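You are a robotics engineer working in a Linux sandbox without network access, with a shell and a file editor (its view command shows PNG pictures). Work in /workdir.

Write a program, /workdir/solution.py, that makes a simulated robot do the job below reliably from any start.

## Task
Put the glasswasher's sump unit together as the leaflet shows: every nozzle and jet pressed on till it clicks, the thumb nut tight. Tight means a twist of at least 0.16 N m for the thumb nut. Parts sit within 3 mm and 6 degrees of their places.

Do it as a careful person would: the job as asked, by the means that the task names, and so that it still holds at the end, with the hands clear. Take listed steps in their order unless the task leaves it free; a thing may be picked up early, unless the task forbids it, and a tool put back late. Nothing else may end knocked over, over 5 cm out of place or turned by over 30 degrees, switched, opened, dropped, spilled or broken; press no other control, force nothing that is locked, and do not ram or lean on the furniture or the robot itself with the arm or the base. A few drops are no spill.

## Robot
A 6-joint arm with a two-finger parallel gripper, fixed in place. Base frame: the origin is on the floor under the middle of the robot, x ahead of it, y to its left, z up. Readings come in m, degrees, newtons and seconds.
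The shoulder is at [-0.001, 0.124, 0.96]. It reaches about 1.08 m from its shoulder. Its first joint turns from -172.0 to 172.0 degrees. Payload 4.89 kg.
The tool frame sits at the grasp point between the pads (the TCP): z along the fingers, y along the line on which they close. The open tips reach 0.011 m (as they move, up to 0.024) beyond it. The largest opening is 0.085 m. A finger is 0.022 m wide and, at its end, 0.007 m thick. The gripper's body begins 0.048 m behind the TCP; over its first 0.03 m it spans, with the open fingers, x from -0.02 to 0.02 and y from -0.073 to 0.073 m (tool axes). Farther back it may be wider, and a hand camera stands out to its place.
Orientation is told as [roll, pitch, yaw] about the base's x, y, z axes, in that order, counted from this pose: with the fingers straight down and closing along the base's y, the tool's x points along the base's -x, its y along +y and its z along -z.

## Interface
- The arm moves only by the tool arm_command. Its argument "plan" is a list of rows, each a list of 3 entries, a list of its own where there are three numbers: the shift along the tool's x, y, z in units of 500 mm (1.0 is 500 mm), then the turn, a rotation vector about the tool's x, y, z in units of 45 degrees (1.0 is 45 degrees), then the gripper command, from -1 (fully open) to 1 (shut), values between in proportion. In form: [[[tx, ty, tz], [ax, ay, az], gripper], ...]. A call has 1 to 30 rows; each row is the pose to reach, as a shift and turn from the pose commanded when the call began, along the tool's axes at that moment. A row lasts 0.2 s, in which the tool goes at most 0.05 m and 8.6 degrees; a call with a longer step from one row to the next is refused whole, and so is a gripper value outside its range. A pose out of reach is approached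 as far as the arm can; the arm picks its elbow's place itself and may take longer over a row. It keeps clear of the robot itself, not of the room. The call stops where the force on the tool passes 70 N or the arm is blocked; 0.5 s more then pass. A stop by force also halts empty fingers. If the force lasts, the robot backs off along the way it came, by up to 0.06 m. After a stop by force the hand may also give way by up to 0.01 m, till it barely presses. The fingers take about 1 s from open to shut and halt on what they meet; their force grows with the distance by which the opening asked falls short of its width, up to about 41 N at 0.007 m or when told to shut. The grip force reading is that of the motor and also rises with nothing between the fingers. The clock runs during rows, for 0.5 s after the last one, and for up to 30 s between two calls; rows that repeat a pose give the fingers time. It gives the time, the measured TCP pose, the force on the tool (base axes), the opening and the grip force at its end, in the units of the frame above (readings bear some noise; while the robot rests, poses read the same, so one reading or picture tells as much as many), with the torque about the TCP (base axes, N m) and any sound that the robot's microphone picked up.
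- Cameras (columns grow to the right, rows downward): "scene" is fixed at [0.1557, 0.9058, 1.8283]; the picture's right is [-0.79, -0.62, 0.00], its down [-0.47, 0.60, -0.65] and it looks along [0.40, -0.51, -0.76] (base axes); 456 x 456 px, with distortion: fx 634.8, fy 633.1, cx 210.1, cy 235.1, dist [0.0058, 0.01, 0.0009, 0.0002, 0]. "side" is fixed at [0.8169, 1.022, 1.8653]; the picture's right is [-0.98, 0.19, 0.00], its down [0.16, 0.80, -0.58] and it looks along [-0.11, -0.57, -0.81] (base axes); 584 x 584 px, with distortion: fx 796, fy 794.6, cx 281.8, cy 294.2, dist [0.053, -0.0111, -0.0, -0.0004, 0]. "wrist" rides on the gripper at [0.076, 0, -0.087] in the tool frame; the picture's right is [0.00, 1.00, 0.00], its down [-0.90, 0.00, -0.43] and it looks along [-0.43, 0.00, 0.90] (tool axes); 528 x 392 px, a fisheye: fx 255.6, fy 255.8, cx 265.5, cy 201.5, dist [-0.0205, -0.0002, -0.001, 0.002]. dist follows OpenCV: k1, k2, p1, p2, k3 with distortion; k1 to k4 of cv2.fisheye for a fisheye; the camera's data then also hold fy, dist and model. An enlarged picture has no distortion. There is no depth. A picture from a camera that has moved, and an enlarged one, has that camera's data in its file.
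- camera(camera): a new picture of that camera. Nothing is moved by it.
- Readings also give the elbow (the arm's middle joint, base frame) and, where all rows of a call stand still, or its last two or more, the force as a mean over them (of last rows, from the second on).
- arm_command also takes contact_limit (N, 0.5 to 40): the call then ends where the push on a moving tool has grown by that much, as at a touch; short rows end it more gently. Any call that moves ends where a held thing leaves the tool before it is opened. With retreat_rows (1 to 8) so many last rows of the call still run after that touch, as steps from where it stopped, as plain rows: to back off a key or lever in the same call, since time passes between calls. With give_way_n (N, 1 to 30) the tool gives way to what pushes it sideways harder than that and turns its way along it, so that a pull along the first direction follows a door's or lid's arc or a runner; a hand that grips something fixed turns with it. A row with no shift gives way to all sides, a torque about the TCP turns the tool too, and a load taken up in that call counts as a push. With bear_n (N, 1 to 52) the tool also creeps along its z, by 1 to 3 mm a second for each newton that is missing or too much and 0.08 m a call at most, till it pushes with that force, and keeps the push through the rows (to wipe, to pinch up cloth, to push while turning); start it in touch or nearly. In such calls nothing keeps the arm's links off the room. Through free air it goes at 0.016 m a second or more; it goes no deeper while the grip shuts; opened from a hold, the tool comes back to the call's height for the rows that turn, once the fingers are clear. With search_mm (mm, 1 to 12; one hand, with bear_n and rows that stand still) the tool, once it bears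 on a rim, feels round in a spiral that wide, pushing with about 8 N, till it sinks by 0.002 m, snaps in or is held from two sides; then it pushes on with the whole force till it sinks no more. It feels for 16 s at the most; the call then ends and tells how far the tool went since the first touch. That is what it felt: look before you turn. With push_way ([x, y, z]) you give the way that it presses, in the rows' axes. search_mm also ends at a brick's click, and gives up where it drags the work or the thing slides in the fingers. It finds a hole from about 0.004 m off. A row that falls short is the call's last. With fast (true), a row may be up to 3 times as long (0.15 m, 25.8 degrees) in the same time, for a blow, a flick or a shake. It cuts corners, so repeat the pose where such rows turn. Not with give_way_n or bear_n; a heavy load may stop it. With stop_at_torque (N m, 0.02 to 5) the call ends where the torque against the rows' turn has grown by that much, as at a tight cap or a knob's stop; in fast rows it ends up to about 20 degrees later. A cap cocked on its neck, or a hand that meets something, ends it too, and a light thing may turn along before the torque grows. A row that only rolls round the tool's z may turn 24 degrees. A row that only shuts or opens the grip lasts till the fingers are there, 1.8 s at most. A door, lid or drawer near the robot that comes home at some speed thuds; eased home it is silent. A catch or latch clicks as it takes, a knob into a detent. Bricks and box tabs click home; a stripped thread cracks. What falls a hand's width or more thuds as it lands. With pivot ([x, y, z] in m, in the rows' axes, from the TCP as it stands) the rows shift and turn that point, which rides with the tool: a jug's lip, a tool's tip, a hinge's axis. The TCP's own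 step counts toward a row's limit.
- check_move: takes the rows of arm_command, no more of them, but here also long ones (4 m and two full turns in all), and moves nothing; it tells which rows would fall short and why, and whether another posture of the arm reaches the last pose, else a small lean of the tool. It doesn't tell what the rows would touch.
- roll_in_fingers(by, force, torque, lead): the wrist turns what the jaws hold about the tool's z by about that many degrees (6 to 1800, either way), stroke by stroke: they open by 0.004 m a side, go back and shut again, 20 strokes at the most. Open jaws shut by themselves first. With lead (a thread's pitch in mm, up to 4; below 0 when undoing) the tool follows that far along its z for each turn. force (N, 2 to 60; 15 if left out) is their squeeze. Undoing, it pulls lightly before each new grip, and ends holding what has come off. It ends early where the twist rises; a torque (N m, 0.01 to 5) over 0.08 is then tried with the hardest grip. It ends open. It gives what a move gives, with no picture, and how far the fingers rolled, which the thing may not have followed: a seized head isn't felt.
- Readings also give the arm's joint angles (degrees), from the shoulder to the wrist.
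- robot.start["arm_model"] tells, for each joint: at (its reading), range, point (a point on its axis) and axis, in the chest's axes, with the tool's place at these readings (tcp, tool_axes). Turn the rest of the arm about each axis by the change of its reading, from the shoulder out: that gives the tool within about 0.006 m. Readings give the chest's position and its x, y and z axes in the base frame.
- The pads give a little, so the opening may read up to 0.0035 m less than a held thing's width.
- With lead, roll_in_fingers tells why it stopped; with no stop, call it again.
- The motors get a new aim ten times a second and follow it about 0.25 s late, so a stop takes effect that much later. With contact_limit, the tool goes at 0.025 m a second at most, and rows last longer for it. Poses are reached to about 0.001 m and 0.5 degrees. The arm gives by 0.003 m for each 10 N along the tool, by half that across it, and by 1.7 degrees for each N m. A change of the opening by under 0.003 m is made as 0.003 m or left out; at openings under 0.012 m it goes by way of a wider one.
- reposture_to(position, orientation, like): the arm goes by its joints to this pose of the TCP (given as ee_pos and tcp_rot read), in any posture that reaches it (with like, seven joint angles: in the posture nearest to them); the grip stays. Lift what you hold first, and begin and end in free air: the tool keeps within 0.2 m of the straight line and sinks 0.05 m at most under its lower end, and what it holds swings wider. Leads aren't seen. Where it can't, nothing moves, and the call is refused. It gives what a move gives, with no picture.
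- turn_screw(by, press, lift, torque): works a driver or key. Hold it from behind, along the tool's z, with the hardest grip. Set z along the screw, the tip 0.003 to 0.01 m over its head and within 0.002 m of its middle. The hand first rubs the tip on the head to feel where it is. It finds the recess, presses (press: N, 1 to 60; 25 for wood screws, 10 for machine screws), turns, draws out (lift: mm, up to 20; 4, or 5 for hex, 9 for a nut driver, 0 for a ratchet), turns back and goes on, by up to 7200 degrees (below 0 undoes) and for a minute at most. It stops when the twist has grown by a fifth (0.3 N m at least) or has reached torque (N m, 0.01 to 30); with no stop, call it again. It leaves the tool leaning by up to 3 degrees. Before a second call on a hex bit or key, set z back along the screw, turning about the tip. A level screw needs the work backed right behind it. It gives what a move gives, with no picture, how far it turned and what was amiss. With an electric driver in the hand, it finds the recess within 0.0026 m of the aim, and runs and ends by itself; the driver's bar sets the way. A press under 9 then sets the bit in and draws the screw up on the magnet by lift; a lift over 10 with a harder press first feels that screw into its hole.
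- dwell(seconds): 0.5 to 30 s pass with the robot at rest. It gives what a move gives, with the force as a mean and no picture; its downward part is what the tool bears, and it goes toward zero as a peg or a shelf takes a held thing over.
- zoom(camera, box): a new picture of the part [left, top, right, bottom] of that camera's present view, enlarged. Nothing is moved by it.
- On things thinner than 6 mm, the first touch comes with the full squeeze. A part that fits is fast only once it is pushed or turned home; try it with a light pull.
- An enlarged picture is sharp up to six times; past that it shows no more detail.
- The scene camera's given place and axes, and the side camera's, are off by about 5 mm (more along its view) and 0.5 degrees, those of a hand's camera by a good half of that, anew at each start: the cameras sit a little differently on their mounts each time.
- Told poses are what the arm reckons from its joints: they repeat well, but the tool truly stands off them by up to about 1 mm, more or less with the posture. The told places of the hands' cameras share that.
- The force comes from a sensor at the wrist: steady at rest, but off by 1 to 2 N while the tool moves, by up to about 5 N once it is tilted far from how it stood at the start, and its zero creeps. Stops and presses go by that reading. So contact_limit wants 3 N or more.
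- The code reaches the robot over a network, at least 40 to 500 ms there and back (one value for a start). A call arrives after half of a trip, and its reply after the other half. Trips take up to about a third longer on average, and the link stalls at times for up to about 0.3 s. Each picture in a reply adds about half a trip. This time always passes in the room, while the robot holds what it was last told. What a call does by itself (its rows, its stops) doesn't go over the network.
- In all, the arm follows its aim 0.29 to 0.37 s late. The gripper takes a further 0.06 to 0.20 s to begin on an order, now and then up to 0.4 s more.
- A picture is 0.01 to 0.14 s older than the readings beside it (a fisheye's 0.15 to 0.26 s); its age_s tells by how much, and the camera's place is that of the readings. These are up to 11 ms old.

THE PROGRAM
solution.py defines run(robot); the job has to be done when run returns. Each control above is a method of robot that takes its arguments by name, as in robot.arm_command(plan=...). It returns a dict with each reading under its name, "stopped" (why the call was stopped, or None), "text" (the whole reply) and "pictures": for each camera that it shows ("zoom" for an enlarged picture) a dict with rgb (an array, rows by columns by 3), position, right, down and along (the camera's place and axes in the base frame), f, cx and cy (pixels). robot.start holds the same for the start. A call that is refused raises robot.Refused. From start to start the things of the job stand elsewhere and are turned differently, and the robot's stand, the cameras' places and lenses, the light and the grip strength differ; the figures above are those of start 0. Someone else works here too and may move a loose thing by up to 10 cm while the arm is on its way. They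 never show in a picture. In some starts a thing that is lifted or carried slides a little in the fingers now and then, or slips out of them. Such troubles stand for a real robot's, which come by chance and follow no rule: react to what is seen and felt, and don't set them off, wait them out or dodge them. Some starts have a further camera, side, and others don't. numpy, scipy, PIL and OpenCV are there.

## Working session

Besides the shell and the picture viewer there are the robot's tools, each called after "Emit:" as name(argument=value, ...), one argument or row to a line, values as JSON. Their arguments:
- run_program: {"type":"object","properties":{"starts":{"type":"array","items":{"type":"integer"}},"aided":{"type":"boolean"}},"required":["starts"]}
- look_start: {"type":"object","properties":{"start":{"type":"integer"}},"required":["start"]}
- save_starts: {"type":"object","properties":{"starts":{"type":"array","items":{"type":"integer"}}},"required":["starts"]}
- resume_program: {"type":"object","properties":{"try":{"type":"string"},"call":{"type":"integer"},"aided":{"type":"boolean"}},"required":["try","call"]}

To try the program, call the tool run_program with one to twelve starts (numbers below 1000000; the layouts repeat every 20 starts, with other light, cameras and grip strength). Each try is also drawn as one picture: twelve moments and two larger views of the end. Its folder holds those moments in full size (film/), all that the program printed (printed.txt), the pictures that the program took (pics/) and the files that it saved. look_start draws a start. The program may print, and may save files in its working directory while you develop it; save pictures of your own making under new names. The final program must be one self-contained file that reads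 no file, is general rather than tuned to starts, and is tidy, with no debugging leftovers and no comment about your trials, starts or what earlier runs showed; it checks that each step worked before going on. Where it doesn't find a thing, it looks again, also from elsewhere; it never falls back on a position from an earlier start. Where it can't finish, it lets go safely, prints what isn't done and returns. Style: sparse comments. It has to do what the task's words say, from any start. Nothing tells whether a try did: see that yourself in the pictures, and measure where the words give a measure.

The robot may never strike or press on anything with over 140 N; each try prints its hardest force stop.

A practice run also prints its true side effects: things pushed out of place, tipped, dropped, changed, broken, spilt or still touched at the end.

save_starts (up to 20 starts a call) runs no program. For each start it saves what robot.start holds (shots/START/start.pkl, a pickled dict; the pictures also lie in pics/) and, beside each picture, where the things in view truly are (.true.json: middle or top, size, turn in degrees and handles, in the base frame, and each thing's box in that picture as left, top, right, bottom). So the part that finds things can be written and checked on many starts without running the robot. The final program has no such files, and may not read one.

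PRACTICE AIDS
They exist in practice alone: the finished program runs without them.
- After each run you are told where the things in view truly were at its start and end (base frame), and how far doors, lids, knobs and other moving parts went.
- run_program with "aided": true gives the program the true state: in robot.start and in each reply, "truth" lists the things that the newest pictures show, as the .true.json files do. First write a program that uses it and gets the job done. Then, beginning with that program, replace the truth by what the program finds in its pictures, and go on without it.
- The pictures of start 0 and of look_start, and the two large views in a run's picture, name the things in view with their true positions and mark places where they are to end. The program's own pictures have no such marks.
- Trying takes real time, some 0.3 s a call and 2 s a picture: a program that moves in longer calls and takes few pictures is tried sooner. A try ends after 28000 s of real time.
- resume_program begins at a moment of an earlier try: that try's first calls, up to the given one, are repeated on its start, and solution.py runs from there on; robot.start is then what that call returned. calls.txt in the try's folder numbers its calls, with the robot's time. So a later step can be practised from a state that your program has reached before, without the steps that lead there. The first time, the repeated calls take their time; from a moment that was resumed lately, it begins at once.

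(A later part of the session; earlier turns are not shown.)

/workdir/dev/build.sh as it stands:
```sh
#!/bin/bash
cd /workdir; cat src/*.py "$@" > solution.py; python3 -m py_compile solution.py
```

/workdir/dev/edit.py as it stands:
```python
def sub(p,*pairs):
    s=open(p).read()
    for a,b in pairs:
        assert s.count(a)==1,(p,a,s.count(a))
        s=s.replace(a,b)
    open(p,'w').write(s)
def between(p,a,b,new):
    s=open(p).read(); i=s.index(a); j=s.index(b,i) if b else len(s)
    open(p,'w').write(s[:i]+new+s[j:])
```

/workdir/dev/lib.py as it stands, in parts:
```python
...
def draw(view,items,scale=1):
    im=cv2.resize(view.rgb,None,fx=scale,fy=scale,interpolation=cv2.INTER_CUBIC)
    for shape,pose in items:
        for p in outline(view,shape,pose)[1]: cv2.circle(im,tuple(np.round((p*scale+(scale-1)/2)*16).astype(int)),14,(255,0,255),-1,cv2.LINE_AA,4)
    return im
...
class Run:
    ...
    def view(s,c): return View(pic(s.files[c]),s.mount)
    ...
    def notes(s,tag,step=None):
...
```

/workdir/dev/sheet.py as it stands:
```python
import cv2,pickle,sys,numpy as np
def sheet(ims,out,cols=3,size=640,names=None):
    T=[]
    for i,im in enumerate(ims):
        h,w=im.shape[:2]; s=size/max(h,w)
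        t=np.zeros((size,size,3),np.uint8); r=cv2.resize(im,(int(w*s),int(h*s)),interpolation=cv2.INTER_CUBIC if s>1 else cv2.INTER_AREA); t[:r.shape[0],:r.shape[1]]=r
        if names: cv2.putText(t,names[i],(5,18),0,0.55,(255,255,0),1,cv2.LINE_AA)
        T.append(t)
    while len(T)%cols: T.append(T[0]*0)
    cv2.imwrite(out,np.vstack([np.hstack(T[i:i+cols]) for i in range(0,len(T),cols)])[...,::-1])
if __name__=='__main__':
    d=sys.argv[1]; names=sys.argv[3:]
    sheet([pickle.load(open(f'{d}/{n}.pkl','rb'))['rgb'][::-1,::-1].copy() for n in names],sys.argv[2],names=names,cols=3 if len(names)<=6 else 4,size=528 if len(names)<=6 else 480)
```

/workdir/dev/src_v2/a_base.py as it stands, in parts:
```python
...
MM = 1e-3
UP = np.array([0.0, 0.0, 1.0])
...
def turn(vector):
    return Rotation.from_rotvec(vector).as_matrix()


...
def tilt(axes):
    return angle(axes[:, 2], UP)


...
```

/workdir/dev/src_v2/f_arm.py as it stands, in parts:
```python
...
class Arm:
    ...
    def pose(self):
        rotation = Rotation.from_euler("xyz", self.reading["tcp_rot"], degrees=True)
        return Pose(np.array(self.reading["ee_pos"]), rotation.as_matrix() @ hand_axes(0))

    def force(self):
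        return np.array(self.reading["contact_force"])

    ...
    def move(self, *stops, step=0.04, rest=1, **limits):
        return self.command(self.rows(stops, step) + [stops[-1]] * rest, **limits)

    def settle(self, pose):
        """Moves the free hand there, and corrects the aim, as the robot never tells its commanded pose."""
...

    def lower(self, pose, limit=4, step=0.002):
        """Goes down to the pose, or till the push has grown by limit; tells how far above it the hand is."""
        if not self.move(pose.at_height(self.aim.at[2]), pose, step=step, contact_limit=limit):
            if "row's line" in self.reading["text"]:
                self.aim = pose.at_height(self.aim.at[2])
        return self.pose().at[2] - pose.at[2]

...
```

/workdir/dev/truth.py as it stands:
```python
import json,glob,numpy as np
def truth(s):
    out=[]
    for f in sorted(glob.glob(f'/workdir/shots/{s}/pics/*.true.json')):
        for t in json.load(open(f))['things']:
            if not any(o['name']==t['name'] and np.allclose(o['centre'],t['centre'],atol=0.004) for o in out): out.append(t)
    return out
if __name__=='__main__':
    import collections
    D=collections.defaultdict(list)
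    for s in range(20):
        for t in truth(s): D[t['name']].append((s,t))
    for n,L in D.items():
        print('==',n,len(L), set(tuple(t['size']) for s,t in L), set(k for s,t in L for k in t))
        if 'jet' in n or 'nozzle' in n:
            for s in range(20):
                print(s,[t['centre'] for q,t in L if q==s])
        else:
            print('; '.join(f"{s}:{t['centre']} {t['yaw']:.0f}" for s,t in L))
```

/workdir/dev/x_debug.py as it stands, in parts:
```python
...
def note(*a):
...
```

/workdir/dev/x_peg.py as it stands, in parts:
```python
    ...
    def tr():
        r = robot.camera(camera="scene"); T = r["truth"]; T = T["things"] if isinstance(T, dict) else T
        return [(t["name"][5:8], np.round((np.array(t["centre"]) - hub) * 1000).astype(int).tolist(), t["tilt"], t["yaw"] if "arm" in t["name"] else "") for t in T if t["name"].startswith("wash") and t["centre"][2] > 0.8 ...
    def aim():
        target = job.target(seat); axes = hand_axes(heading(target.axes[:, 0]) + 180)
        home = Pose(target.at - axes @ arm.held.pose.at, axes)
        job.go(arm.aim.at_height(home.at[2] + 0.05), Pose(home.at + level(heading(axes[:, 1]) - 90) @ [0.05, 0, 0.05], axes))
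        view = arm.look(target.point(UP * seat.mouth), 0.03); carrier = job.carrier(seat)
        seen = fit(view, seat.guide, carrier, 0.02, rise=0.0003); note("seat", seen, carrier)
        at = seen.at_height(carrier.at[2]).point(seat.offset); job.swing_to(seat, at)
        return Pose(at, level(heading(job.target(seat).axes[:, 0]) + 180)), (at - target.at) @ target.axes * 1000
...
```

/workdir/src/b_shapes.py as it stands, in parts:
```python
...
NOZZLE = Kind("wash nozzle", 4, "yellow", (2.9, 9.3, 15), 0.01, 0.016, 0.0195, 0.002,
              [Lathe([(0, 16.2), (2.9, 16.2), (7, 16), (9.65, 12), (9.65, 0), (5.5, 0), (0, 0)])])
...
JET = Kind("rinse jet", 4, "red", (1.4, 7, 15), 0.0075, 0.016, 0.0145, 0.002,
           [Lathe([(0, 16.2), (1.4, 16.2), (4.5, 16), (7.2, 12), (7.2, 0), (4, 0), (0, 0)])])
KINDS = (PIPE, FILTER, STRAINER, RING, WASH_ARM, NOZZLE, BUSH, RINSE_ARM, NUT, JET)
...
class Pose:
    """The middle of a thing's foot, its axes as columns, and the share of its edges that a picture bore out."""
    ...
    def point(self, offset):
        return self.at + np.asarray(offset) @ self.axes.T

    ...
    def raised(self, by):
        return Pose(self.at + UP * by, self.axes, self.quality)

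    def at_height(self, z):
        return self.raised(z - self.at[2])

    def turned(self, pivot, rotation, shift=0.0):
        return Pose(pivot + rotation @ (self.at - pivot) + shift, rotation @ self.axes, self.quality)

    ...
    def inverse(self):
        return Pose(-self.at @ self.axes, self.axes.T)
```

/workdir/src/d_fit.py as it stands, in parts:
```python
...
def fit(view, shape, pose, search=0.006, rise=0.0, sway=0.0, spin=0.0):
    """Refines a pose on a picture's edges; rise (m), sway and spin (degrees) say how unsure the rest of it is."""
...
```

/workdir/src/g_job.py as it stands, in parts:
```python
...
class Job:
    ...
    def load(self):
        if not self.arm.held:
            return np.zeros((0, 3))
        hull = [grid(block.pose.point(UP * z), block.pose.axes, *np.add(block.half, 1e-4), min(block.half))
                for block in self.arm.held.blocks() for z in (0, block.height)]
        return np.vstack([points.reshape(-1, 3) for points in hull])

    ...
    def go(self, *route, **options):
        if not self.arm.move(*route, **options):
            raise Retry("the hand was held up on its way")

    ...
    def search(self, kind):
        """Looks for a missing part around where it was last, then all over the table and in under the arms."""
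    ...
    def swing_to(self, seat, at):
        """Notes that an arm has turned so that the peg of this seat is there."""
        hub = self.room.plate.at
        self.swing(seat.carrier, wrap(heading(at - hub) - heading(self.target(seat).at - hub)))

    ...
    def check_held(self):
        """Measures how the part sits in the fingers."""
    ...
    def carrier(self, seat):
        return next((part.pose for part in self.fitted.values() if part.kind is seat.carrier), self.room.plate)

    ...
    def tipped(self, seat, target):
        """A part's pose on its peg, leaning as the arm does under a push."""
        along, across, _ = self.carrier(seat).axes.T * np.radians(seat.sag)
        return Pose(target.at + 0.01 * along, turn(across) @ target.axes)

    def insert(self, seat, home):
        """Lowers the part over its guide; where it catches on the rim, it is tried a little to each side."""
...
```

```bash
cd /workdir && cat > /tmp/e.py <<'EOF'
import sys; sys.path.insert(0,'dev')
from edit import *
sub('src/f_arm.py',
 ("""    def lower(self, pose, limit=4, step=0.002):
""","""    def trim(self, pose):
        \"\"\"Brings the held part's foot to where it is in that pose, by tipping the wrist, which moves in finer steps
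        than the arm; gives the aim that does it.\"\"\"
        foot = self.held.pose.at
        for _ in range(8):
            error = (self.pose().point(foot) - pose.point(foot)) * [1, 1, 0]
            if np.linalg.norm(error) < 0.00025:
                break
            wrist = self.aim.point([0, 0, -self.hand_length])
            lever = self.aim.point(foot) - wrist
            self.move(self.aim.turned(wrist, turn(0.8 * np.cross(error, lever) / (lever @ lever))), rest=0)
        note("trim", _, np.linalg.norm(error))
        return self.aim.at_height(pose.at[2])

    def lower(self, pose, limit=4, step=0.002):
"""))
EOF
python3 /tmp/e.py; cat > dev/x_e.py <<'EOF'
MOUNT=[0.0019541048529011134, 0.0013120133956383902, 0.0003323331538537095, 0.004877947867009357, -0.005566391159424183, -0.0024820729690080328]
HELD=[0.3,-0.1,26.8]; HUB=[621.3,151.2,801.1]
def trials(job, arm, seat, aim, tr):
    def pegs():
        t = tr(); N = [np.array(x[1], float) for x in t[1:]]
        held = max(N, key=lambda v: np.hypot(*v[:2])); N = sorted([v for v in N if v is not held], key=lambda v: v[1])
        return held, (N[0] - N[1]) * 0.96
    for step in (0.0015, 0.005):
      for rad in (0.5, -0.3, -1.1):
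        print(step, rad, end=": ")
        for lat in (-0.9, -0.6, -0.3, 0, 0.3, 0.6, 0.9):
            job.swing_to(seat, np.array(HUB) * MM + pegs()[1] * MM)
            target, d = aim()
            out = -job.carrier(seat).axes[:, 0]; side = np.cross(UP, out)
            job.go((target @ arm.held.pose.inverse()).raised(0.026)); job.check_held(); grip = arm.held.pose.inverse()
            home = Pose(target.at + (rad * out + lat * side) * MM, job.tipped(seat, target).axes) @ grip
            arm.settle(home.raised(0.011)); way = arm.trim(home)
            arm.lower(way.raised(-0.0015), 4, step)
            h, p = pegs(); off = (p - h) @ side; e = (arm.pose().point(arm.held.pose.at) - home.point(arm.held.pose.at)) * 1000
            arm.move(Pose(arm.aim.at - 0.006 * np.array([0.1, 0, 1]), arm.aim.axes), step=0.004)
            print(f"[{off:.0f} {(arm.pose().at[2] - home.at[2]) * 1000 + 0.15 * (arm.force()[2] - 12):.1f} e{e @ side:.1f}]", end=" ")
            job.go(home.raised(0.014), step=0.002)
        print()
EOF
dev/build.sh dev/x_debug.py dev/x_peg.py dev/x_e.py
```

```text
(no output)
```

Emit:
resume_program(
  try="031_start66",
  call=178,
  aided=true,
)

```text
start 66: the program ran to its end; ended at 1092 s after 657 calls; force stops 0; side effects: arms wash0 is still touched; picture: runs/038_start66/film.png
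truly, at the start (base frame, m): sump plate middle [0.621, 0.151, 0.799], turned -90.0 degrees; fine filter middle [0.725, -0.094, 0.744], turned -90.0 degrees; scrap strainer middle [0.862, -0.217, 0.74], turned -150.0 degrees; overflow pipe middle [0.719, -0.232, 0.751], turned -90.0 degrees; bearing ring middle [0.712, 0.358, 0.736], turned -90.0 degrees; wash arm middle [0.627, 0.492, 0.739], turned 180.0 degrees; spacer bush middle [0.786, 0.293, 0.728], turned -17.0 degrees; rinse arm middle [0.627, 0.424, 0.737], turned 180.0 degrees; bearing ring middle [0.637, 0.358, 0.736], turned -90.0 degrees; wash nozzle middle [0.587, -0.081, 0.734], turned -90.0 degrees; wash nozzle middle [0.44, 0.103, 0.728], turned -95.0 degrees; wash nozzle middle [0.75, -0.314, 0.728], turned 11.0 degrees; wash nozzle middle [0.433, 0.054, 0.728], turned -163.0 degrees; rinse jet middle [0.49, -0.308, 0.728], turned -54.0 degrees; rinse jet middle [0.487, -0.212, 0.734], turned -15.0 degrees; rinse jet middle [0.488, -0.154, 0.734], turned -164.0 degrees
truly, at the end (base frame, m): sump plate middle [0.621, 0.151, 0.799], turned -90.0 degrees; fine filter middle [0.572, 0.237, 0.76], turned -40.0 degrees; scrap strainer middle [0.572, 0.237, 0.774], turned -149.0 degrees; overflow pipe middle [0.572, 0.066, 0.767], turned -89.0 degrees; bearing ring middle [0.712, 0.358, 0.736], turned -90.0 degrees; wash arm middle [0.621, 0.151, 0.813], turned -43.0 degrees; spacer bush middle [0.786, 0.293, 0.728], turned -17.0 degrees; rinse arm middle [0.627, 0.424, 0.737], turned 180.0 degrees; wash nozzle middle [0.514, 0.114, 0.841], turned 177.0 degrees; wash nozzle middle [0.577, 0.192, 0.826], turned -28.0 degrees; wash nozzle middle [0.75, -0.314, 0.728], turned 11.0 degrees; wash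 nozzle middle [0.665, 0.111, 0.826], turned 165.0 degrees; rinse jet middle [0.49, -0.308, 0.728], turned -54.0 degrees; rinse jet middle [0.487, -0.212, 0.734], turned -15.0 degrees; rinse jet middle [0.488, -0.154, 0.734], turned -164.0 degrees; rinse jet middle [0.62, -0.306, 0.728], turned -101.0 degrees
0.0015 0.5: [-6 -1.0 e-0.4] [-6 -0.9 e0.6] [-6 -0.8 e0.1] [1 -2.5 e0.3] [-0 -2.3 e-0.2] [-0 -2.5 e0.3] [5 -1.1 e-0.1] 
0.0015 -0.3: [-0 -2.8 e0.5] [4 -1.3 e0.3] [0 -2.6 e0.6] [0 -2.5 e-0.0] [-1 -2.6 e0.4] [1 -2.7 e0.3] [-47 -9.2 e0.3] 
0.0015 -1.1: [-1 -2.5 e0.8] [1 -0.3 e0.2] [-0 -0.7 e0.1] [1 -0.6 e-0.2] [-1 -0.3 e0.0] [-0 -0.7 e0.5] [-1 -0.3 e0.5] 
0.005 0.5: [-3 -0.8 e0.3] [15 -1.3 e0.5] [0 -3.0 e-0.4] [0 -2.5 e0.4] [-8 -0.7 e0.2] [-1 -2.4 e-0.5] [7 -1.0 e0.5] 
0.005 -0.3: [-93 -9.1 e-0.3] [3 -0.7 e0.0] [1 -2.0 e0.2] [1 -2.0 e-0.0] [1 -1.9 e-0.0] [-6 0.2 e-0.5] [7 -0.4 e0.6] 
0.005 -1.1: [1 0.0 e0.3] [1 0.3 e0.4] [-3 -0.4 e-0.2] [0 -2.1 e0.1] [0 -2.5 e-0.2] [-5 -0.4 e-0.0] [-0 -0.2 e0.1]
```

```bash
cd /workdir && grep "^# trim" runs/038_start66/log.txt | cut -d' ' -f3,4 | tr '\n' ';'
```

```text
7 0.4;4 0.1;7 0.4;0 0.2;5 0.2;0 0.1;7 0.7;0 0.1;7 0.5;0 0.2;7 0.6;7 0.5;3 0.2;2 0.2;7 0.4;3 0.2;7 1.0;7 0.4;6 0.2;5 0.2;7 0.5;0 0.2;1 0.2;7 0.3;0 0.1;6 0.2;7 0.3;7 0.4;7 0.4;3 0.2;7 0.3;5 0.2;0 0.1;7 0.5;7 0.5;2 0.2;7 0.6;7 0.5;0 0.2;7 0.3;0 0.1;7 1.0;
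```

```bash
cd /workdir; sed -n 1,75p runs/038_start66/log.txt | grep -v -e camera -e zoom | sed -e 's/ F .*//' -e 's/, / /g' | cut -c1-100; python3 - <<'EOF'
import pickle
s=pickle.load(open('/workdir/shots/6/start.pkl','rb'))
print({k:s[k] for k in ('ee_pos','tcp_rot','joint angles')})
EOF
```

```text
3 mv plan=3 t=318 [621.4 -14.7 896.1] [0.0 0.1 -90.1]
# seat q=0.86 at=[621.0 151.3 801.1] d=[-0.3 0.1 0.0] r=[-0.0 0.0 0.0]
5 mv plan=3 t=320 [621.8 35.9 871.5] [0.1 -0.3 -90.1]
# held q=0.74 at=[0.0 -0.1 26.8] d=[-0.3 0.0 -0.0] r=[-0.0 -0.0 0.0]
7 mv plan=3 t=322 [620.6 33.4 857.1] [0.1 4.2 -90.1]
8 mv plan=1 t=323 [620.5 33.4 857.0] [0.1 4.2 -90.1]
9 mv plan=1 t=324 [620.3 34.2 857.0] [-0.1 4.7 -90.1]
10 mv plan=1 t=325 [619.9 33.0 856.8] [-0.1 4.7 -90.1]
11 mv plan=1 t=326 [619.9 33.0 856.7] [-0.1 4.7 -90.1]
12 mv plan=1 t=327 [620.5 34.1 856.7] [-0.1 4.7 -90.1]
13 mv plan=1 t=328 [620.5 34.0 856.8] [-0.1 4.7 -90.1]
14 mv plan=1 t=329 [619.9 33.3 856.6] [-0.1 4.7 -90.1]
15 mv plan=1 t=330 [620.1 33.0 856.5] [-0.1 4.7 -90.1]
# trim 7 0.4
16 mv plan=10 contact_limit=4 t=333 [619.8 33.9 846.2] [-0.1 4.7 -90.1]
18 mv plan=3 t=334 [619.7 33.5 844.7] [0.0 4.7 -90.1]
19 mv plan=11 t=337 [619.8 32.9 859.6] [-0.1 4.7 -90.1]
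21 mv plan=4 t=339 [610.2 -14.2 895.5] [-0.2 0.0 -93.9]
# seat q=0.84 at=[621.7 152.0 801.1] d=[0.4 0.8 0.0] r=[-0.0 0.0 0.0]
23 mv plan=3 t=340 [614.0 36.5 871.5] [-0.2 0.1 -93.9]
# held q=0.72 at=[-0.1 0.3 26.6] d=[-0.1 0.3 -0.1] r=[0.1 -0.2 -0.1]
25 mv plan=3 t=343 [613.1 34.2 856.7] [0.1 4.7 -93.5]
26 mv plan=1 t=344 [613.1 34.2 856.8] [0.1 4.7 -93.5]
27 mv plan=1 t=345 [613.0 35.0 857.0] [0.0 5.2 -93.5]
28 mv plan=1 t=346 [613.3 34.1 855.8] [-0.1 5.2 -93.5]
29 mv plan=1 t=346 [613.1 34.5 856.1] [-0.1 5.2 -93.5]
# trim 4 0.1
30 mv plan=10 contact_limit=4 t=349 [613.7 34.3 846.8] [-0.1 5.2 -93.5]
32 mv plan=3 t=351 [613.5 34.1 844.7] [0.0 5.2 -93.5]
33 mv plan=11 t=354 [613.5 34.3 858.8] [-0.1 5.2 -93.5]
35 mv plan=4 t=356 [604.7 -13.7 895.1] [-0.1 0.5 -95.9]
# seat q=0.87 at=[621.4 152.0 801.1] d=[0.1 0.8 -0.0] r=[0.0 -0.0 -0.0]
37 mv plan=3 t=357 [610.1 36.9 870.9] [-0.1 0.5 -95.8]
# held q=0.72 at=[-0.1 0.2 26.9] d=[-0.0 -0.0 0.3] r=[-0.0 0.1 -0.0]
39 mv plan=3 t=359 [609.7 34.2 856.3] [0.0 4.7 -95.9]
40 mv plan=2 t=360 [609.8 34.3 856.4] [0.0 4.7 -95.9]
41 mv plan=2 t=362 [609.5 35.4 856.6] [0.0 4.7 -95.9]
42 mv plan=1 t=362 [609.5 35.4 856.6] [0.0 4.7 -95.9]
43 mv plan=1 t=363 [608.6 34.9 856.7] [0.0 4.7 -95.9]
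44 mv plan=1 t=364 [608.6 34.9 856.7] [0.0 4.7 -95.9]
45 mv plan=1 t=365 [609.7 34.5 856.5] [0.0 4.7 -95.9]
46 mv plan=1 t=366 [609.2 35.5 856.6] [0.0 4.7 -95.9]
47 mv plan=1 t=367 [609.2 35.4 856.6] [0.0 4.7 -95.9]
48 mv plan=1 t=368 [609.2 35.4 856.6] [0.0 4.7 -95.9]
49 mv plan=1 t=369 [608.4 34.1 856.5] [0.0 4.7 -95.9]
# trim 7 0.4
50 mv plan=10 contact_limit=4 t=372 [609.1 34.1 846.8] [0.0 4.7 -95.9]
52 mv plan=3 t=374 [609.4 33.9 845.4] [0.2 4.8 -95.9]
53 mv plan=11 t=377 [609.7 34.4 859.7] [0.0 4.7 -95.9]
55 mv plan=4 t=378 [594.4 -12.2 895.1] [0.1 0.1 -99.2]
# seat q=0.84 at=[621.3 151.9 801.1] d=[0.0 0.7 0.0] r=[-0.0 0.0 0.0]
57 mv plan=3 t=380 [603.0 37.9 871.7] [0.0 0.1 -99.2]
# held q=0.72 at=[0.6 -0.2 26.9] d=[0.6 -0.4 0.0] r=[-0.1 0.3 -0.0]
59 mv plan=3 t=382 [602.9 35.2 856.9] [0.0 4.3 -99.2]
# trim 0 0.2
60 mv plan=10 contact_limit=4 t=386 [603.0 34.7 845.9] [-0.1 4.3 -99.2]
62 mv plan=3 t=387 [603.1 34.6 843.7] [0.2 4.4 -99.2]
63 mv plan=12 t=390 [603.1 34.8 859.4] [-0.1 4.2 -99.2]
{'ee_pos': [0.5631, -0.1284, 1.0283], 'tcp_rot': [-0.1, 0.0, 0.1], 'joint angles': [-29.2, 3.6, 0.0, 103.3, 106.9, 90.1, -29.3]}
```

```bash
cd /workdir && cat > dev/x_e.py <<'EOF'
MOUNT=[0.0019541048529011134, 0.0013120133956383902, 0.0003323331538537095, 0.004877947867009357, -0.005566391159424183, -0.0024820729690080328]
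HELD=[0.3,-0.1,26.8]; HUB=[621.3,151.2,801.1]
def trials(job, arm, seat, aim, tr):
    o = arm.aim
    def go(x, y, z, det=None, rot=0, **k):
        p = Pose(o.at + np.array([x, y, z]) * MM, o.axes)
        arm.move(*([Pose(p.at + np.array(det) * MM, turn(np.radians([rot, rot, rot])) @ p.axes)] * 2 if det else []), p, **k)
        e = (arm.pose().point([0, 0, 0.026]) - p.point([0, 0, 0.026])) * 1000
        return "(" + " ".join(f"{v:.1f}" for v in e[:2]) + ")"
    pts = [(0, 0), (0, 0), (0.25, 0), (0.5, 0), (0.75, 0), (1, 0), (1, 0.25), (1, 0.5), (1, 0.75), (1, 1), (0.4, 0.6), (0, 0)]
    for det, rot in (((3, 3, 3), 0), ((-3, -3, 3), 0), ((2, 2, 8), 0), ((6, 6, 6), 1), ((0, 0, 8), 0)):
        print(det, rot, *[go(x, y, 0, det, rot) for x, y in pts])
        print("   then down", *[go(0, 0, -z, step=0.0015, contact_limit=4) for z in (3, 6)])
EOF
dev/build.sh dev/x_debug.py dev/x_peg.py dev/x_e.py
```

```text
(no output)
```

Emit:
resume_program(
  try="031_start66",
  call=178,
)

```text
start 66: the program ran to its end; ended at 413 s after 71 calls; force stops 0; side effects: arms wash0 is still touched; picture: runs/039_start66/film.png
truly, at the start (base frame, m): sump plate middle [0.621, 0.151, 0.799], turned -90.0 degrees; fine filter middle [0.725, -0.094, 0.744], turned -90.0 degrees; scrap strainer middle [0.862, -0.217, 0.74], turned -150.0 degrees; overflow pipe middle [0.719, -0.232, 0.751], turned -90.0 degrees; bearing ring middle [0.712, 0.358, 0.736], turned -90.0 degrees; wash arm middle [0.627, 0.492, 0.739], turned 180.0 degrees; spacer bush middle [0.786, 0.293, 0.728], turned -17.0 degrees; rinse arm middle [0.627, 0.424, 0.737], turned 180.0 degrees; bearing ring middle [0.637, 0.358, 0.736], turned -90.0 degrees; wash nozzle middle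 [0.587, -0.081, 0.734], turned -90.0 degrees; wash nozzle middle [0.44, 0.103, 0.728], turned -95.0 degrees; wash nozzle middle [0.75, -0.314, 0.728], turned 11.0 degrees; wash nozzle middle [0.433, 0.054, 0.728], turned -163.0 degrees; rinse jet middle [0.49, -0.308, 0.728], turned -54.0 degrees; rinse jet middle [0.487, -0.212, 0.734], turned -15.0 degrees; rinse jet middle [0.488, -0.154, 0.734], turned -164.0 degrees
truly, at the end (base frame, m): sump plate middle [0.621, 0.151, 0.799], turned -90.0 degrees; fine filter middle [0.572, 0.237, 0.76], turned -40.0 degrees; scrap strainer middle [0.572, 0.237, 0.774], turned -149.0 degrees; overflow pipe middle [0.572, 0.066, 0.767], turned -89.0 degrees; bearing ring middle [0.712, 0.358, 0.736], turned -90.0 degrees; wash arm middle [0.621, 0.151, 0.813], turned 90.0 degrees; spacer bush middle [0.786, 0.293, 0.728], turned -17.0 degrees; rinse arm middle [0.627, 0.424, 0.737], turned 180.0 degrees; wash nozzle middle [0.621, -0.014, 0.871], turned -100.0 degrees; wash nozzle middle [0.621, 0.091, 0.826], turned 105.0 degrees; wash nozzle middle [0.75, -0.314, 0.728], turned 11.0 degrees; wash nozzle middle [0.621, 0.211, 0.826], turned -62.0 degrees; rinse jet middle [0.49, -0.308, 0.728], turned -54.0 degrees; rinse jet middle [0.487, -0.212, 0.734], turned -15.0 degrees; rinse jet middle [0.488, -0.154, 0.734], turned -164.0 degrees; rinse jet middle [0.62, -0.306, 0.728], turned -101.0 degrees
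(3, 3, 3) 0 (0.4 -0.5) (0.2 -0.5) (0.5 -0.8) (0.2 -0.5) (0.2 -0.5) (0.4 -0.4) (0.2 -0.1) (0.0 -0.5) (-0.2 -0.6) (0.1 -1.0) (0.1 -0.2) (-0.5 -0.7)
   then down (-0.2 -0.6) (-0.4 -0.7)
(-3, -3, 3) 0 (-0.4 -0.8) (-0.1 -0.6) (-0.6 -0.7) (-0.2 -0.7) (-0.4 -0.7) (-0.5 -0.9) (-0.4 -0.9) (-0.2 -0.8) (-0.2 -0.6) (-0.4 -0.9) (-0.1 -0.6) (0.0 -1.1)
   then down (0.0 -1.2) (0.1 -1.3)
(2, 2, 8) 0 (-0.7 -0.5) (0.0 -0.9) (0.1 -1.1) (-0.5 -0.7) (-1.0 -0.8) (-0.4 -0.9) (-0.1 -0.9) (-0.8 -1.4) (-0.3 -0.3) (-0.4 -1.4) (-0.5 -1.2) (-0.1 -1.0)
   then down (0.0 -0.8) (0.1 -0.7)
(6, 6, 6) 1 (-0.7 -0.9) (-0.6 -0.8) (-0.5 -0.9) (-0.0 -1.0) (-0.2 -0.6) (-1.0 -0.6) (-1.1 -1.2) (-0.4 -1.4) (-1.1 -1.7) (-1.0 -1.4) (-0.7 -1.6) (-0.5 -1.6)
   then down (-0.8 -1.4) (-0.8 -1.4)
(0, 0, 8) 0 (-0.5 -1.4) (-0.5 -1.5) (-0.6 -1.4) (-0.9 -1.4) (-0.6 -1.2) (-0.9 -1.2) (-1.2 -1.4) (-1.2 -1.7) (-1.3 -1.4) (-1.3 -1.7) (-0.7 -1.3) (-0.9 -1.3)
   then down (-0.7 -1.5) (-0.7 -1.6)
```

```bash
cd /workdir/dev && cat > t_held.py <<'EOF'
from lib import *
ims=[];lab=[]
for s in range(60,70):
    r=Run(f'031_start{s}'); out=[]
    for c,cur,v,l in r.notes('held'):
        kind=next(k for k in KINDS if k.name==cur)
        if kind not in (JET,NOZZLE) or r.L[r.L.index(l)+1].startswith('# depth'): continue
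        hand=r.hand(c); view=r.view(c); g=Pose(hand.point((v[0]-v[1])/1000),np.eye(3))
        a=fit(view,kind.shape,g,0.003,rise=0.0003,sway=2); da=((hand.inverse()@a).at*1000-(v[0]-v[1]))
        q=float(re.search(r'q=(\S+)',l)[1])
        if np.abs(v[1]).max()>1.15:
            print(s,c,cur[-3:],q,v[1],v[2][1],'| fixed',round(a.quality,2),da.round(1),round(tilt(a.axes),1))
            if np.abs(v[1]).max()>2.1: ims.append(draw(view,[(kind.shape,a)]));lab.append(f'{s}:{c}')
sheet(ims,'a.png',4,380,lab)
EOF
python3 t_held.py
```

```text
60 134 zle 0.18 [  8.8 -11.5   1.1] -5.7 | fixed 0.07 [-3.5 -0.2 -0. ] 0.2
60 317 zle 0.67 [-1.2 -0.1  1.2] -0.5 | fixed 0.55 [0.  0.3 0.1] 0.5
60 527 jet 0.67 [-1.1 -0.2  1.5] -1.0 | fixed 0.55 [ 0.1 -0.4  0. ] 1.0
61 156 zle 0.71 [ 1.2 -0.  -0.2] -0.4 | fixed 0.74 [ 1.1 -0.  -0.1] 0.4
63 387 jet 0.56 [-2.  -0.1  2.2] -1.9 | fixed 0.58 [ 0.3 -0.2 -0. ] 0.4
64 143 zle 0.66 [ 0.2  0.1 -1.6] -0.1 | fixed 0.45 [-0.8  0.2 -0.1] 0.7
64 168 zle 0.6 [ 0.4 -0.3 -4. ] -0.0 | fixed 0.3 [-3.2  0.  -0. ] 0.9
64 417 jet 0.55 [-3.   0.2  2.2] -4.1 | fixed 0.55 [-0.3  0.1 -0. ] 0.9
64 508 jet 0.67 [-0.7  0.1  1.2] -0.9 | fixed 0.56 [0.5 0.  0. ] 0.5
65 427 jet 0.61 [-0.7  0.4  1.8] -0.3 | fixed 0.53 [ 0.7  0.8 -0. ] 0.2
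65 452 jet 0.6 [ 0.9  0.5 -2.4] -0.3 | fixed 0.45 [-0.5  0.3 -0. ] 0.7
67 225 zle 0.67 [-0.3  0.1 -2. ] -2.0 | fixed 0.5 [-1.3  0.3  0. ] 0.9
67 264 zle 0.61 [-0.7 -0.4 -2.7] -0.5 | fixed 0.52 [-3.3 -0.3  0. ] 1.5
68 399 jet 0.61 [-1.2  0.   2.9] 3.2 | fixed 0.57 [ 0.3 -0.1  0. ] 0.3
68 478 jet 0.6 [ 1.1 -0.5 -2.1] 0.2 | fixed 0.54 [-0.4 -0.2 -0. ] 0.3
69 408 jet 0.66 [ 3.3  0.2 -2.9] 3.1 | fixed 0.67 [ 0.1 -0.1  0. ] 0.5
```

View /workdir/dev/a.png

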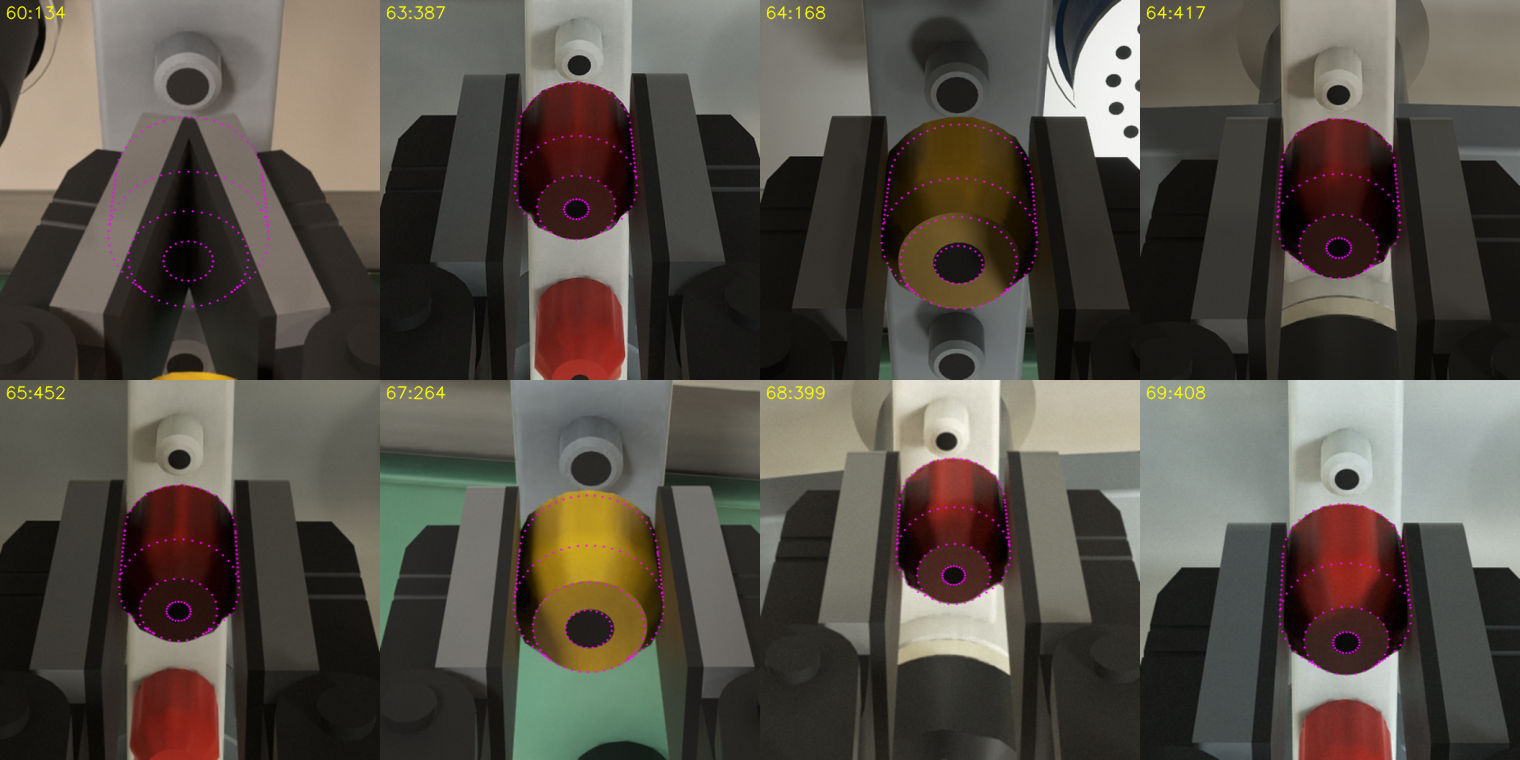

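```bash
cd /workdir; ls; wc src/*.py; cat src/a_base.py src/f_arm.py
```

```text
__pycache__
dev
pics
runs
shots
solution.py
src
start0
   69   184  1507 src/a_base.py
  212  1300  9917 src/b_shapes.py
   69   307  2805 src/c_view.py
  167  1155  8747 src/d_fit.py
  140   841  6712 src/e_room.py
  192  1278 10467 src/e_spot.py
  174  1022  8846 src/f_arm.py
  757  4568 40575 src/g_job.py
 1780 10655 89576 total
"""Assembles the glasswasher's sump unit in the order of its leaflet."""
from contextlib import suppress
from copy import copy
from dataclasses import dataclass
from functools import cached_property

import cv2
import numpy as np
from scipy import ndimage
from scipy.optimize import least_squares
from scipy.spatial.transform import Rotation

MM = 1e-3
UP = np.array([0.0, 0.0, 1.0])


class Failed(Exception):
    """A step that can't be finished."""


class Retry(Exception):
    """A step that has to begin again with a new look."""


class Slipped(Retry):
    """The held part is gone."""


def unit(v):
    return v / np.maximum(np.linalg.norm(v, axis=-1, keepdims=True), 1e-12)


def turn(vector):
    return Rotation.from_rotvec(vector).as_matrix()


def level(yaw):
    return turn(UP * np.radians(yaw))


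def heading(v):
    return np.degrees(np.arctan2(v[1], v[0]))


def wrap(angle, period=360):
    return (angle + period / 2) % period - period / 2


def off_line(point, origin, way):
    return float(np.linalg.norm(np.cross(point - origin, unit(way))))


def apart(a, b):
    return float(np.hypot(a[0] - b[0], a[1] - b[1]))


def angle(a, b):
    return float(np.degrees(np.arccos(np.clip(unit(a) @ unit(b), -1, 1))))


def tilt(axes):
    return angle(axes[:, 2], UP)


def hand_axes(yaw, lean=0.0):
    """Fingers down, camera behind them as seen along yaw; lean tips the wrist to the camera's side."""
    return level(yaw) @ turn([0, -np.radians(lean), 0]) @ np.diag([-1.0, 1.0, -1.0])


WIDEST = 0.085
PALM = 0.048
HOUSING = 0.048
STIFFNESS = 10 / 0.003
DRIFT = 0.1
CALIBRATION = [(90, 0, 0.03, 0.17), (90, 0, 0, 0.035), (90, 0, 0.076, 0.035), (0, 0, 0.076, 0.035), (0, -22, 0.02, 0.04),
               (0, 20, 0.02, 0.04), (0, 0, 0, 0.035), (-90, 0, 0, 0.035), (-90, 0, 0.076, 0.035), (-90, 0, 0.03, 0.17)]


def tip_reach(opening):
    """How far the fingertips stand beyond the TCP; they swing on links."""
    return np.sqrt(0.0571 ** 2 - (opening / 2 - 0.0053) ** 2) - 0.0326


def hand_points(opening):
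    """Points on the hull of fingers, gripper and camera, in tool axes."""
    tip, y = tip_reach(opening), opening / 2
    half = [(x, y + out, tip) for x in np.linspace(-0.011, 0.011, 7) for out in (0, 0.0035, 0.007)]
    half += [(x, y + out, tip - back) for x in (-0.011, 0, 0.011)
             for out, back in ((0.01, 0.003), (0.013, 0.006), (0.014, 0.02), (0.016, 0.035))]
    half += [(x, out, z) for x in (-0.018, 0.018) for out, z in (
        (y + 0.032, tip - 0.044), ((y + 0.105) / 2, -0.05), (0.073, -0.08), (0.02, -PALM))]
    half += [(x, 0.016, z) for x in (-0.054, 0.07, 0.099) for z in (-0.083, -0.118)]
    half += [(0.04 * np.cos(a), 0.04 * np.sin(a), z) for a in np.linspace(0, np.pi, 5) for z in (-0.1, -0.18)]
    return np.vstack([half, np.multiply(half, [1, -1, 1])])


class Arm:
    """Moves the hand to poses in the base frame and takes pictures with its camera; held is posed in tool axes."""

    def __init__(self, robot):
        self.robot = robot
        self.reading = robot.start
        self.aim = self.pose()
        self.opening, self.clicks, self.held = WIDEST, 0, None
        self.mount = np.zeros(6)
        self.lens = View(robot.start["pictures"]["wrist"])
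        self.lens.eye = (self.lens.eye - self.aim.at) @ self.aim.axes
        self.lens.axes = self.lens.axes @ self.aim.axes
        model = robot.start["arm_model"]
        points, across = np.array([*model["point"], model["tcp"]]), np.array(model["axis"][1])
        self.base = points[0] + robot.start["chest position"]
        self.offset, self.wrist_offset = (points[6] - points[0]) @ across, (points[5] - points[4]) @ across
        self.upper_arm, self.forearm = (np.linalg.norm(np.cross(points[i + 1] - points[i], across)) for i in (2, 3))
        self.wrist_length, self.hand_length = (abs((points[7] - points[5]) @ model["axis"][i]) for i in (5, 6))

    def pose(self):
        rotation = Rotation.from_euler("xyz", self.reading["tcp_rot"], degrees=True)
        return Pose(np.array(self.reading["ee_pos"]), rotation.as_matrix() @ hand_axes(0))

    def force(self):
        return np.array(self.reading["contact_force"])

    def width(self):
        return self.reading["gripper_width"]

    def twist(self, pose):
        """The hand's yaw, counted from the direction in which the arm reaches out."""
        out = pose.at - self.base
        swing = heading(out) - np.degrees(np.arcsin(min(self.offset / np.hypot(*out[:2]), 1)))
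        return wrap(heading(pose.axes[:, 1]) - 90 - swing)

    def joints(self, pose):
        """The middles of the wrist's three housings, or None where the pose is out of reach."""
        wrist = pose.point([0, 0, -self.hand_length])
        out = wrist - self.base
        if np.hypot(*out[:2]) < 2 * self.offset or abs(self.twist(pose)) > 160:
            return None
        across = level(heading(out) - np.degrees(np.arcsin(self.offset / np.hypot(*out[:2]))))[:, 1]
        second = wrist - self.wrist_length * unit(np.cross(pose.axes[:, 2], across))
        stretch = np.linalg.norm(np.cross(second - self.base, across)) / (self.upper_arm + self.forearm)
        if not 0.2 < stretch < 0.988:
            return None
        return np.array([wrist, second + 0.02 * across, second - (self.wrist_offset + 0.04) * across])

    def call(self, control, **arguments):
        try:
            reply = control(**arguments)
        except self.robot.Refused as refusal:
            raise Retry(f"the robot refused: {refusal}") from refusal
        self.clicks += any(sound in str(reply.get("heard")) for sound in ("snap", "click"))
        return reply

    def command(self, poses, **limits):
        """Runs through the poses, one to a row; tells whether it got to the last."""
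        grip = float(np.clip(1 - 2 * self.opening / WIDEST, -1, 1))
        for first in range(0, len(poses), 30):
            rows = poses[first:first + 30]
            plan = [[((p.at - self.aim.at) @ self.aim.axes / 0.5).tolist(),
                     (Rotation.from_matrix(self.aim.axes.T @ p.axes).as_rotvec(degrees=True) / 45).tolist(), grip]
                    for p in rows]
            self.reading = self.call(self.robot.arm_command, plan=plan, **limits)
            self.aim, now = rows[-1], self.pose()
            give = 0.007 + 2 * np.linalg.norm(self.force()) / STIFFNESS
            if self.held and self.width() < 0.003:
                kind, self.held, self.aim = self.held.kind, None, now
                raise Slipped(f"the {kind.name} slipped out of the fingers")
            if self.reading["stopped"] or np.linalg.norm(now.at - self.aim.at) > give:
                self.aim = now
                return False
        return True

    def rows(self, stops, step):
        poses = [self.aim]
        for stop in stops:
            start = poses[-1]
            degrees = np.degrees(Rotation.from_matrix(stop.axes @ start.axes.T).magnitude())
            count = int(max(np.linalg.norm(stop.at - start.at) / step, degrees / 8) + 0.999)
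            poses += [start.towards(stop, k / count) for k in range(1, count + 1)]
        return poses[1:] or [stops[-1]]

    def move(self, *stops, step=0.04, rest=1, **limits):
        return self.command(self.rows(stops, step) + [stops[-1]] * rest, **limits)

    def settle(self, pose):
        """Moves the free hand there, and corrects the aim, as the robot never tells its commanded pose."""
        for _ in range(4):
            if not self.move(pose, step=0.008):
                raise Retry("the hand was held up")
            now = self.pose()
            error, skew = now.at - pose.at, Rotation.from_matrix(now.axes @ pose.axes.T).as_rotvec()
            self.aim = Pose(pose.at + 0.5 * error, turn(0.5 * skew) @ pose.axes)
            if np.hypot(*error[:2]) < 0.0007 and np.degrees(np.linalg.norm(skew)) < 0.6:
                break

    def trim(self, pose):
        """Brings the held part's foot to where it is in that pose, by tipping the wrist, which moves in finer steps
        than the arm; gives the aim that does it."""
        foot = self.held.pose.at
        for _ in range(8):
            error = (self.pose().point(foot) - pose.point(foot)) * [1, 1, 0]
            if np.linalg.norm(error) < 0.00025:
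                break
            wrist = self.aim.point([0, 0, -self.hand_length])
            lever = self.aim.point(foot) - wrist
            self.move(self.aim.turned(wrist, turn(0.8 * np.cross(error, lever) / (lever @ lever))), rest=0)
        note("trim", _, np.linalg.norm(error))
        return self.aim.at_height(pose.at[2])

    def lower(self, pose, limit=4, step=0.002):
        """Goes down to the pose, or till the push has grown by limit; tells how far above it the hand is."""
        if not self.move(pose.at_height(self.aim.at[2]), pose, step=step, contact_limit=limit):
            if "row's line" in self.reading["text"]:
                self.aim = pose.at_height(self.aim.at[2])
        return self.pose().at[2] - pose.at[2]

    def jaws(self, opening):
        self.opening = float(np.clip(opening, 0, WIDEST))
        self.command([self.aim])

    def screw(self, torque):
        """Turns the nut between the fingers on for a while; tells whether its twist rose to the torque."""
        self.reading = self.call(self.robot.roll_in_fingers, by=1800, force=20, torque=torque, lead=THREAD_PITCH / MM)
        self.aim, self.opening = self.pose(), self.width()
        return "rose to the torque" in self.reading["text"]

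    def picture(self, camera):
        return self.call(self.robot.camera, camera=camera)["pictures"][camera]

    def look(self, point, radius):
        """An enlarged picture of the ball with that radius around the point."""
        now = self.pose()
        point = (point - now.at) @ now.axes
        size = np.array(self.lens.rgb.shape[1::-1])
        angle = np.arctan(radius / np.linalg.norm(point - self.lens.eye))
        half = int(np.clip(self.lens.focal[0] * angle, size[0] / 12, size[1] / 2))
        middle = np.clip(self.lens.project(point), half, size - half).astype(int)
        box = [*(middle - half).tolist(), *(middle + half).tolist()]
        return View(self.call(self.robot.zoom, camera="wrist", box=box)["pictures"]["zoom"], self.mount)

    def with_eye_at(self, eye, axes):
        return Pose(eye - axes @ self.lens.eye, axes)
```

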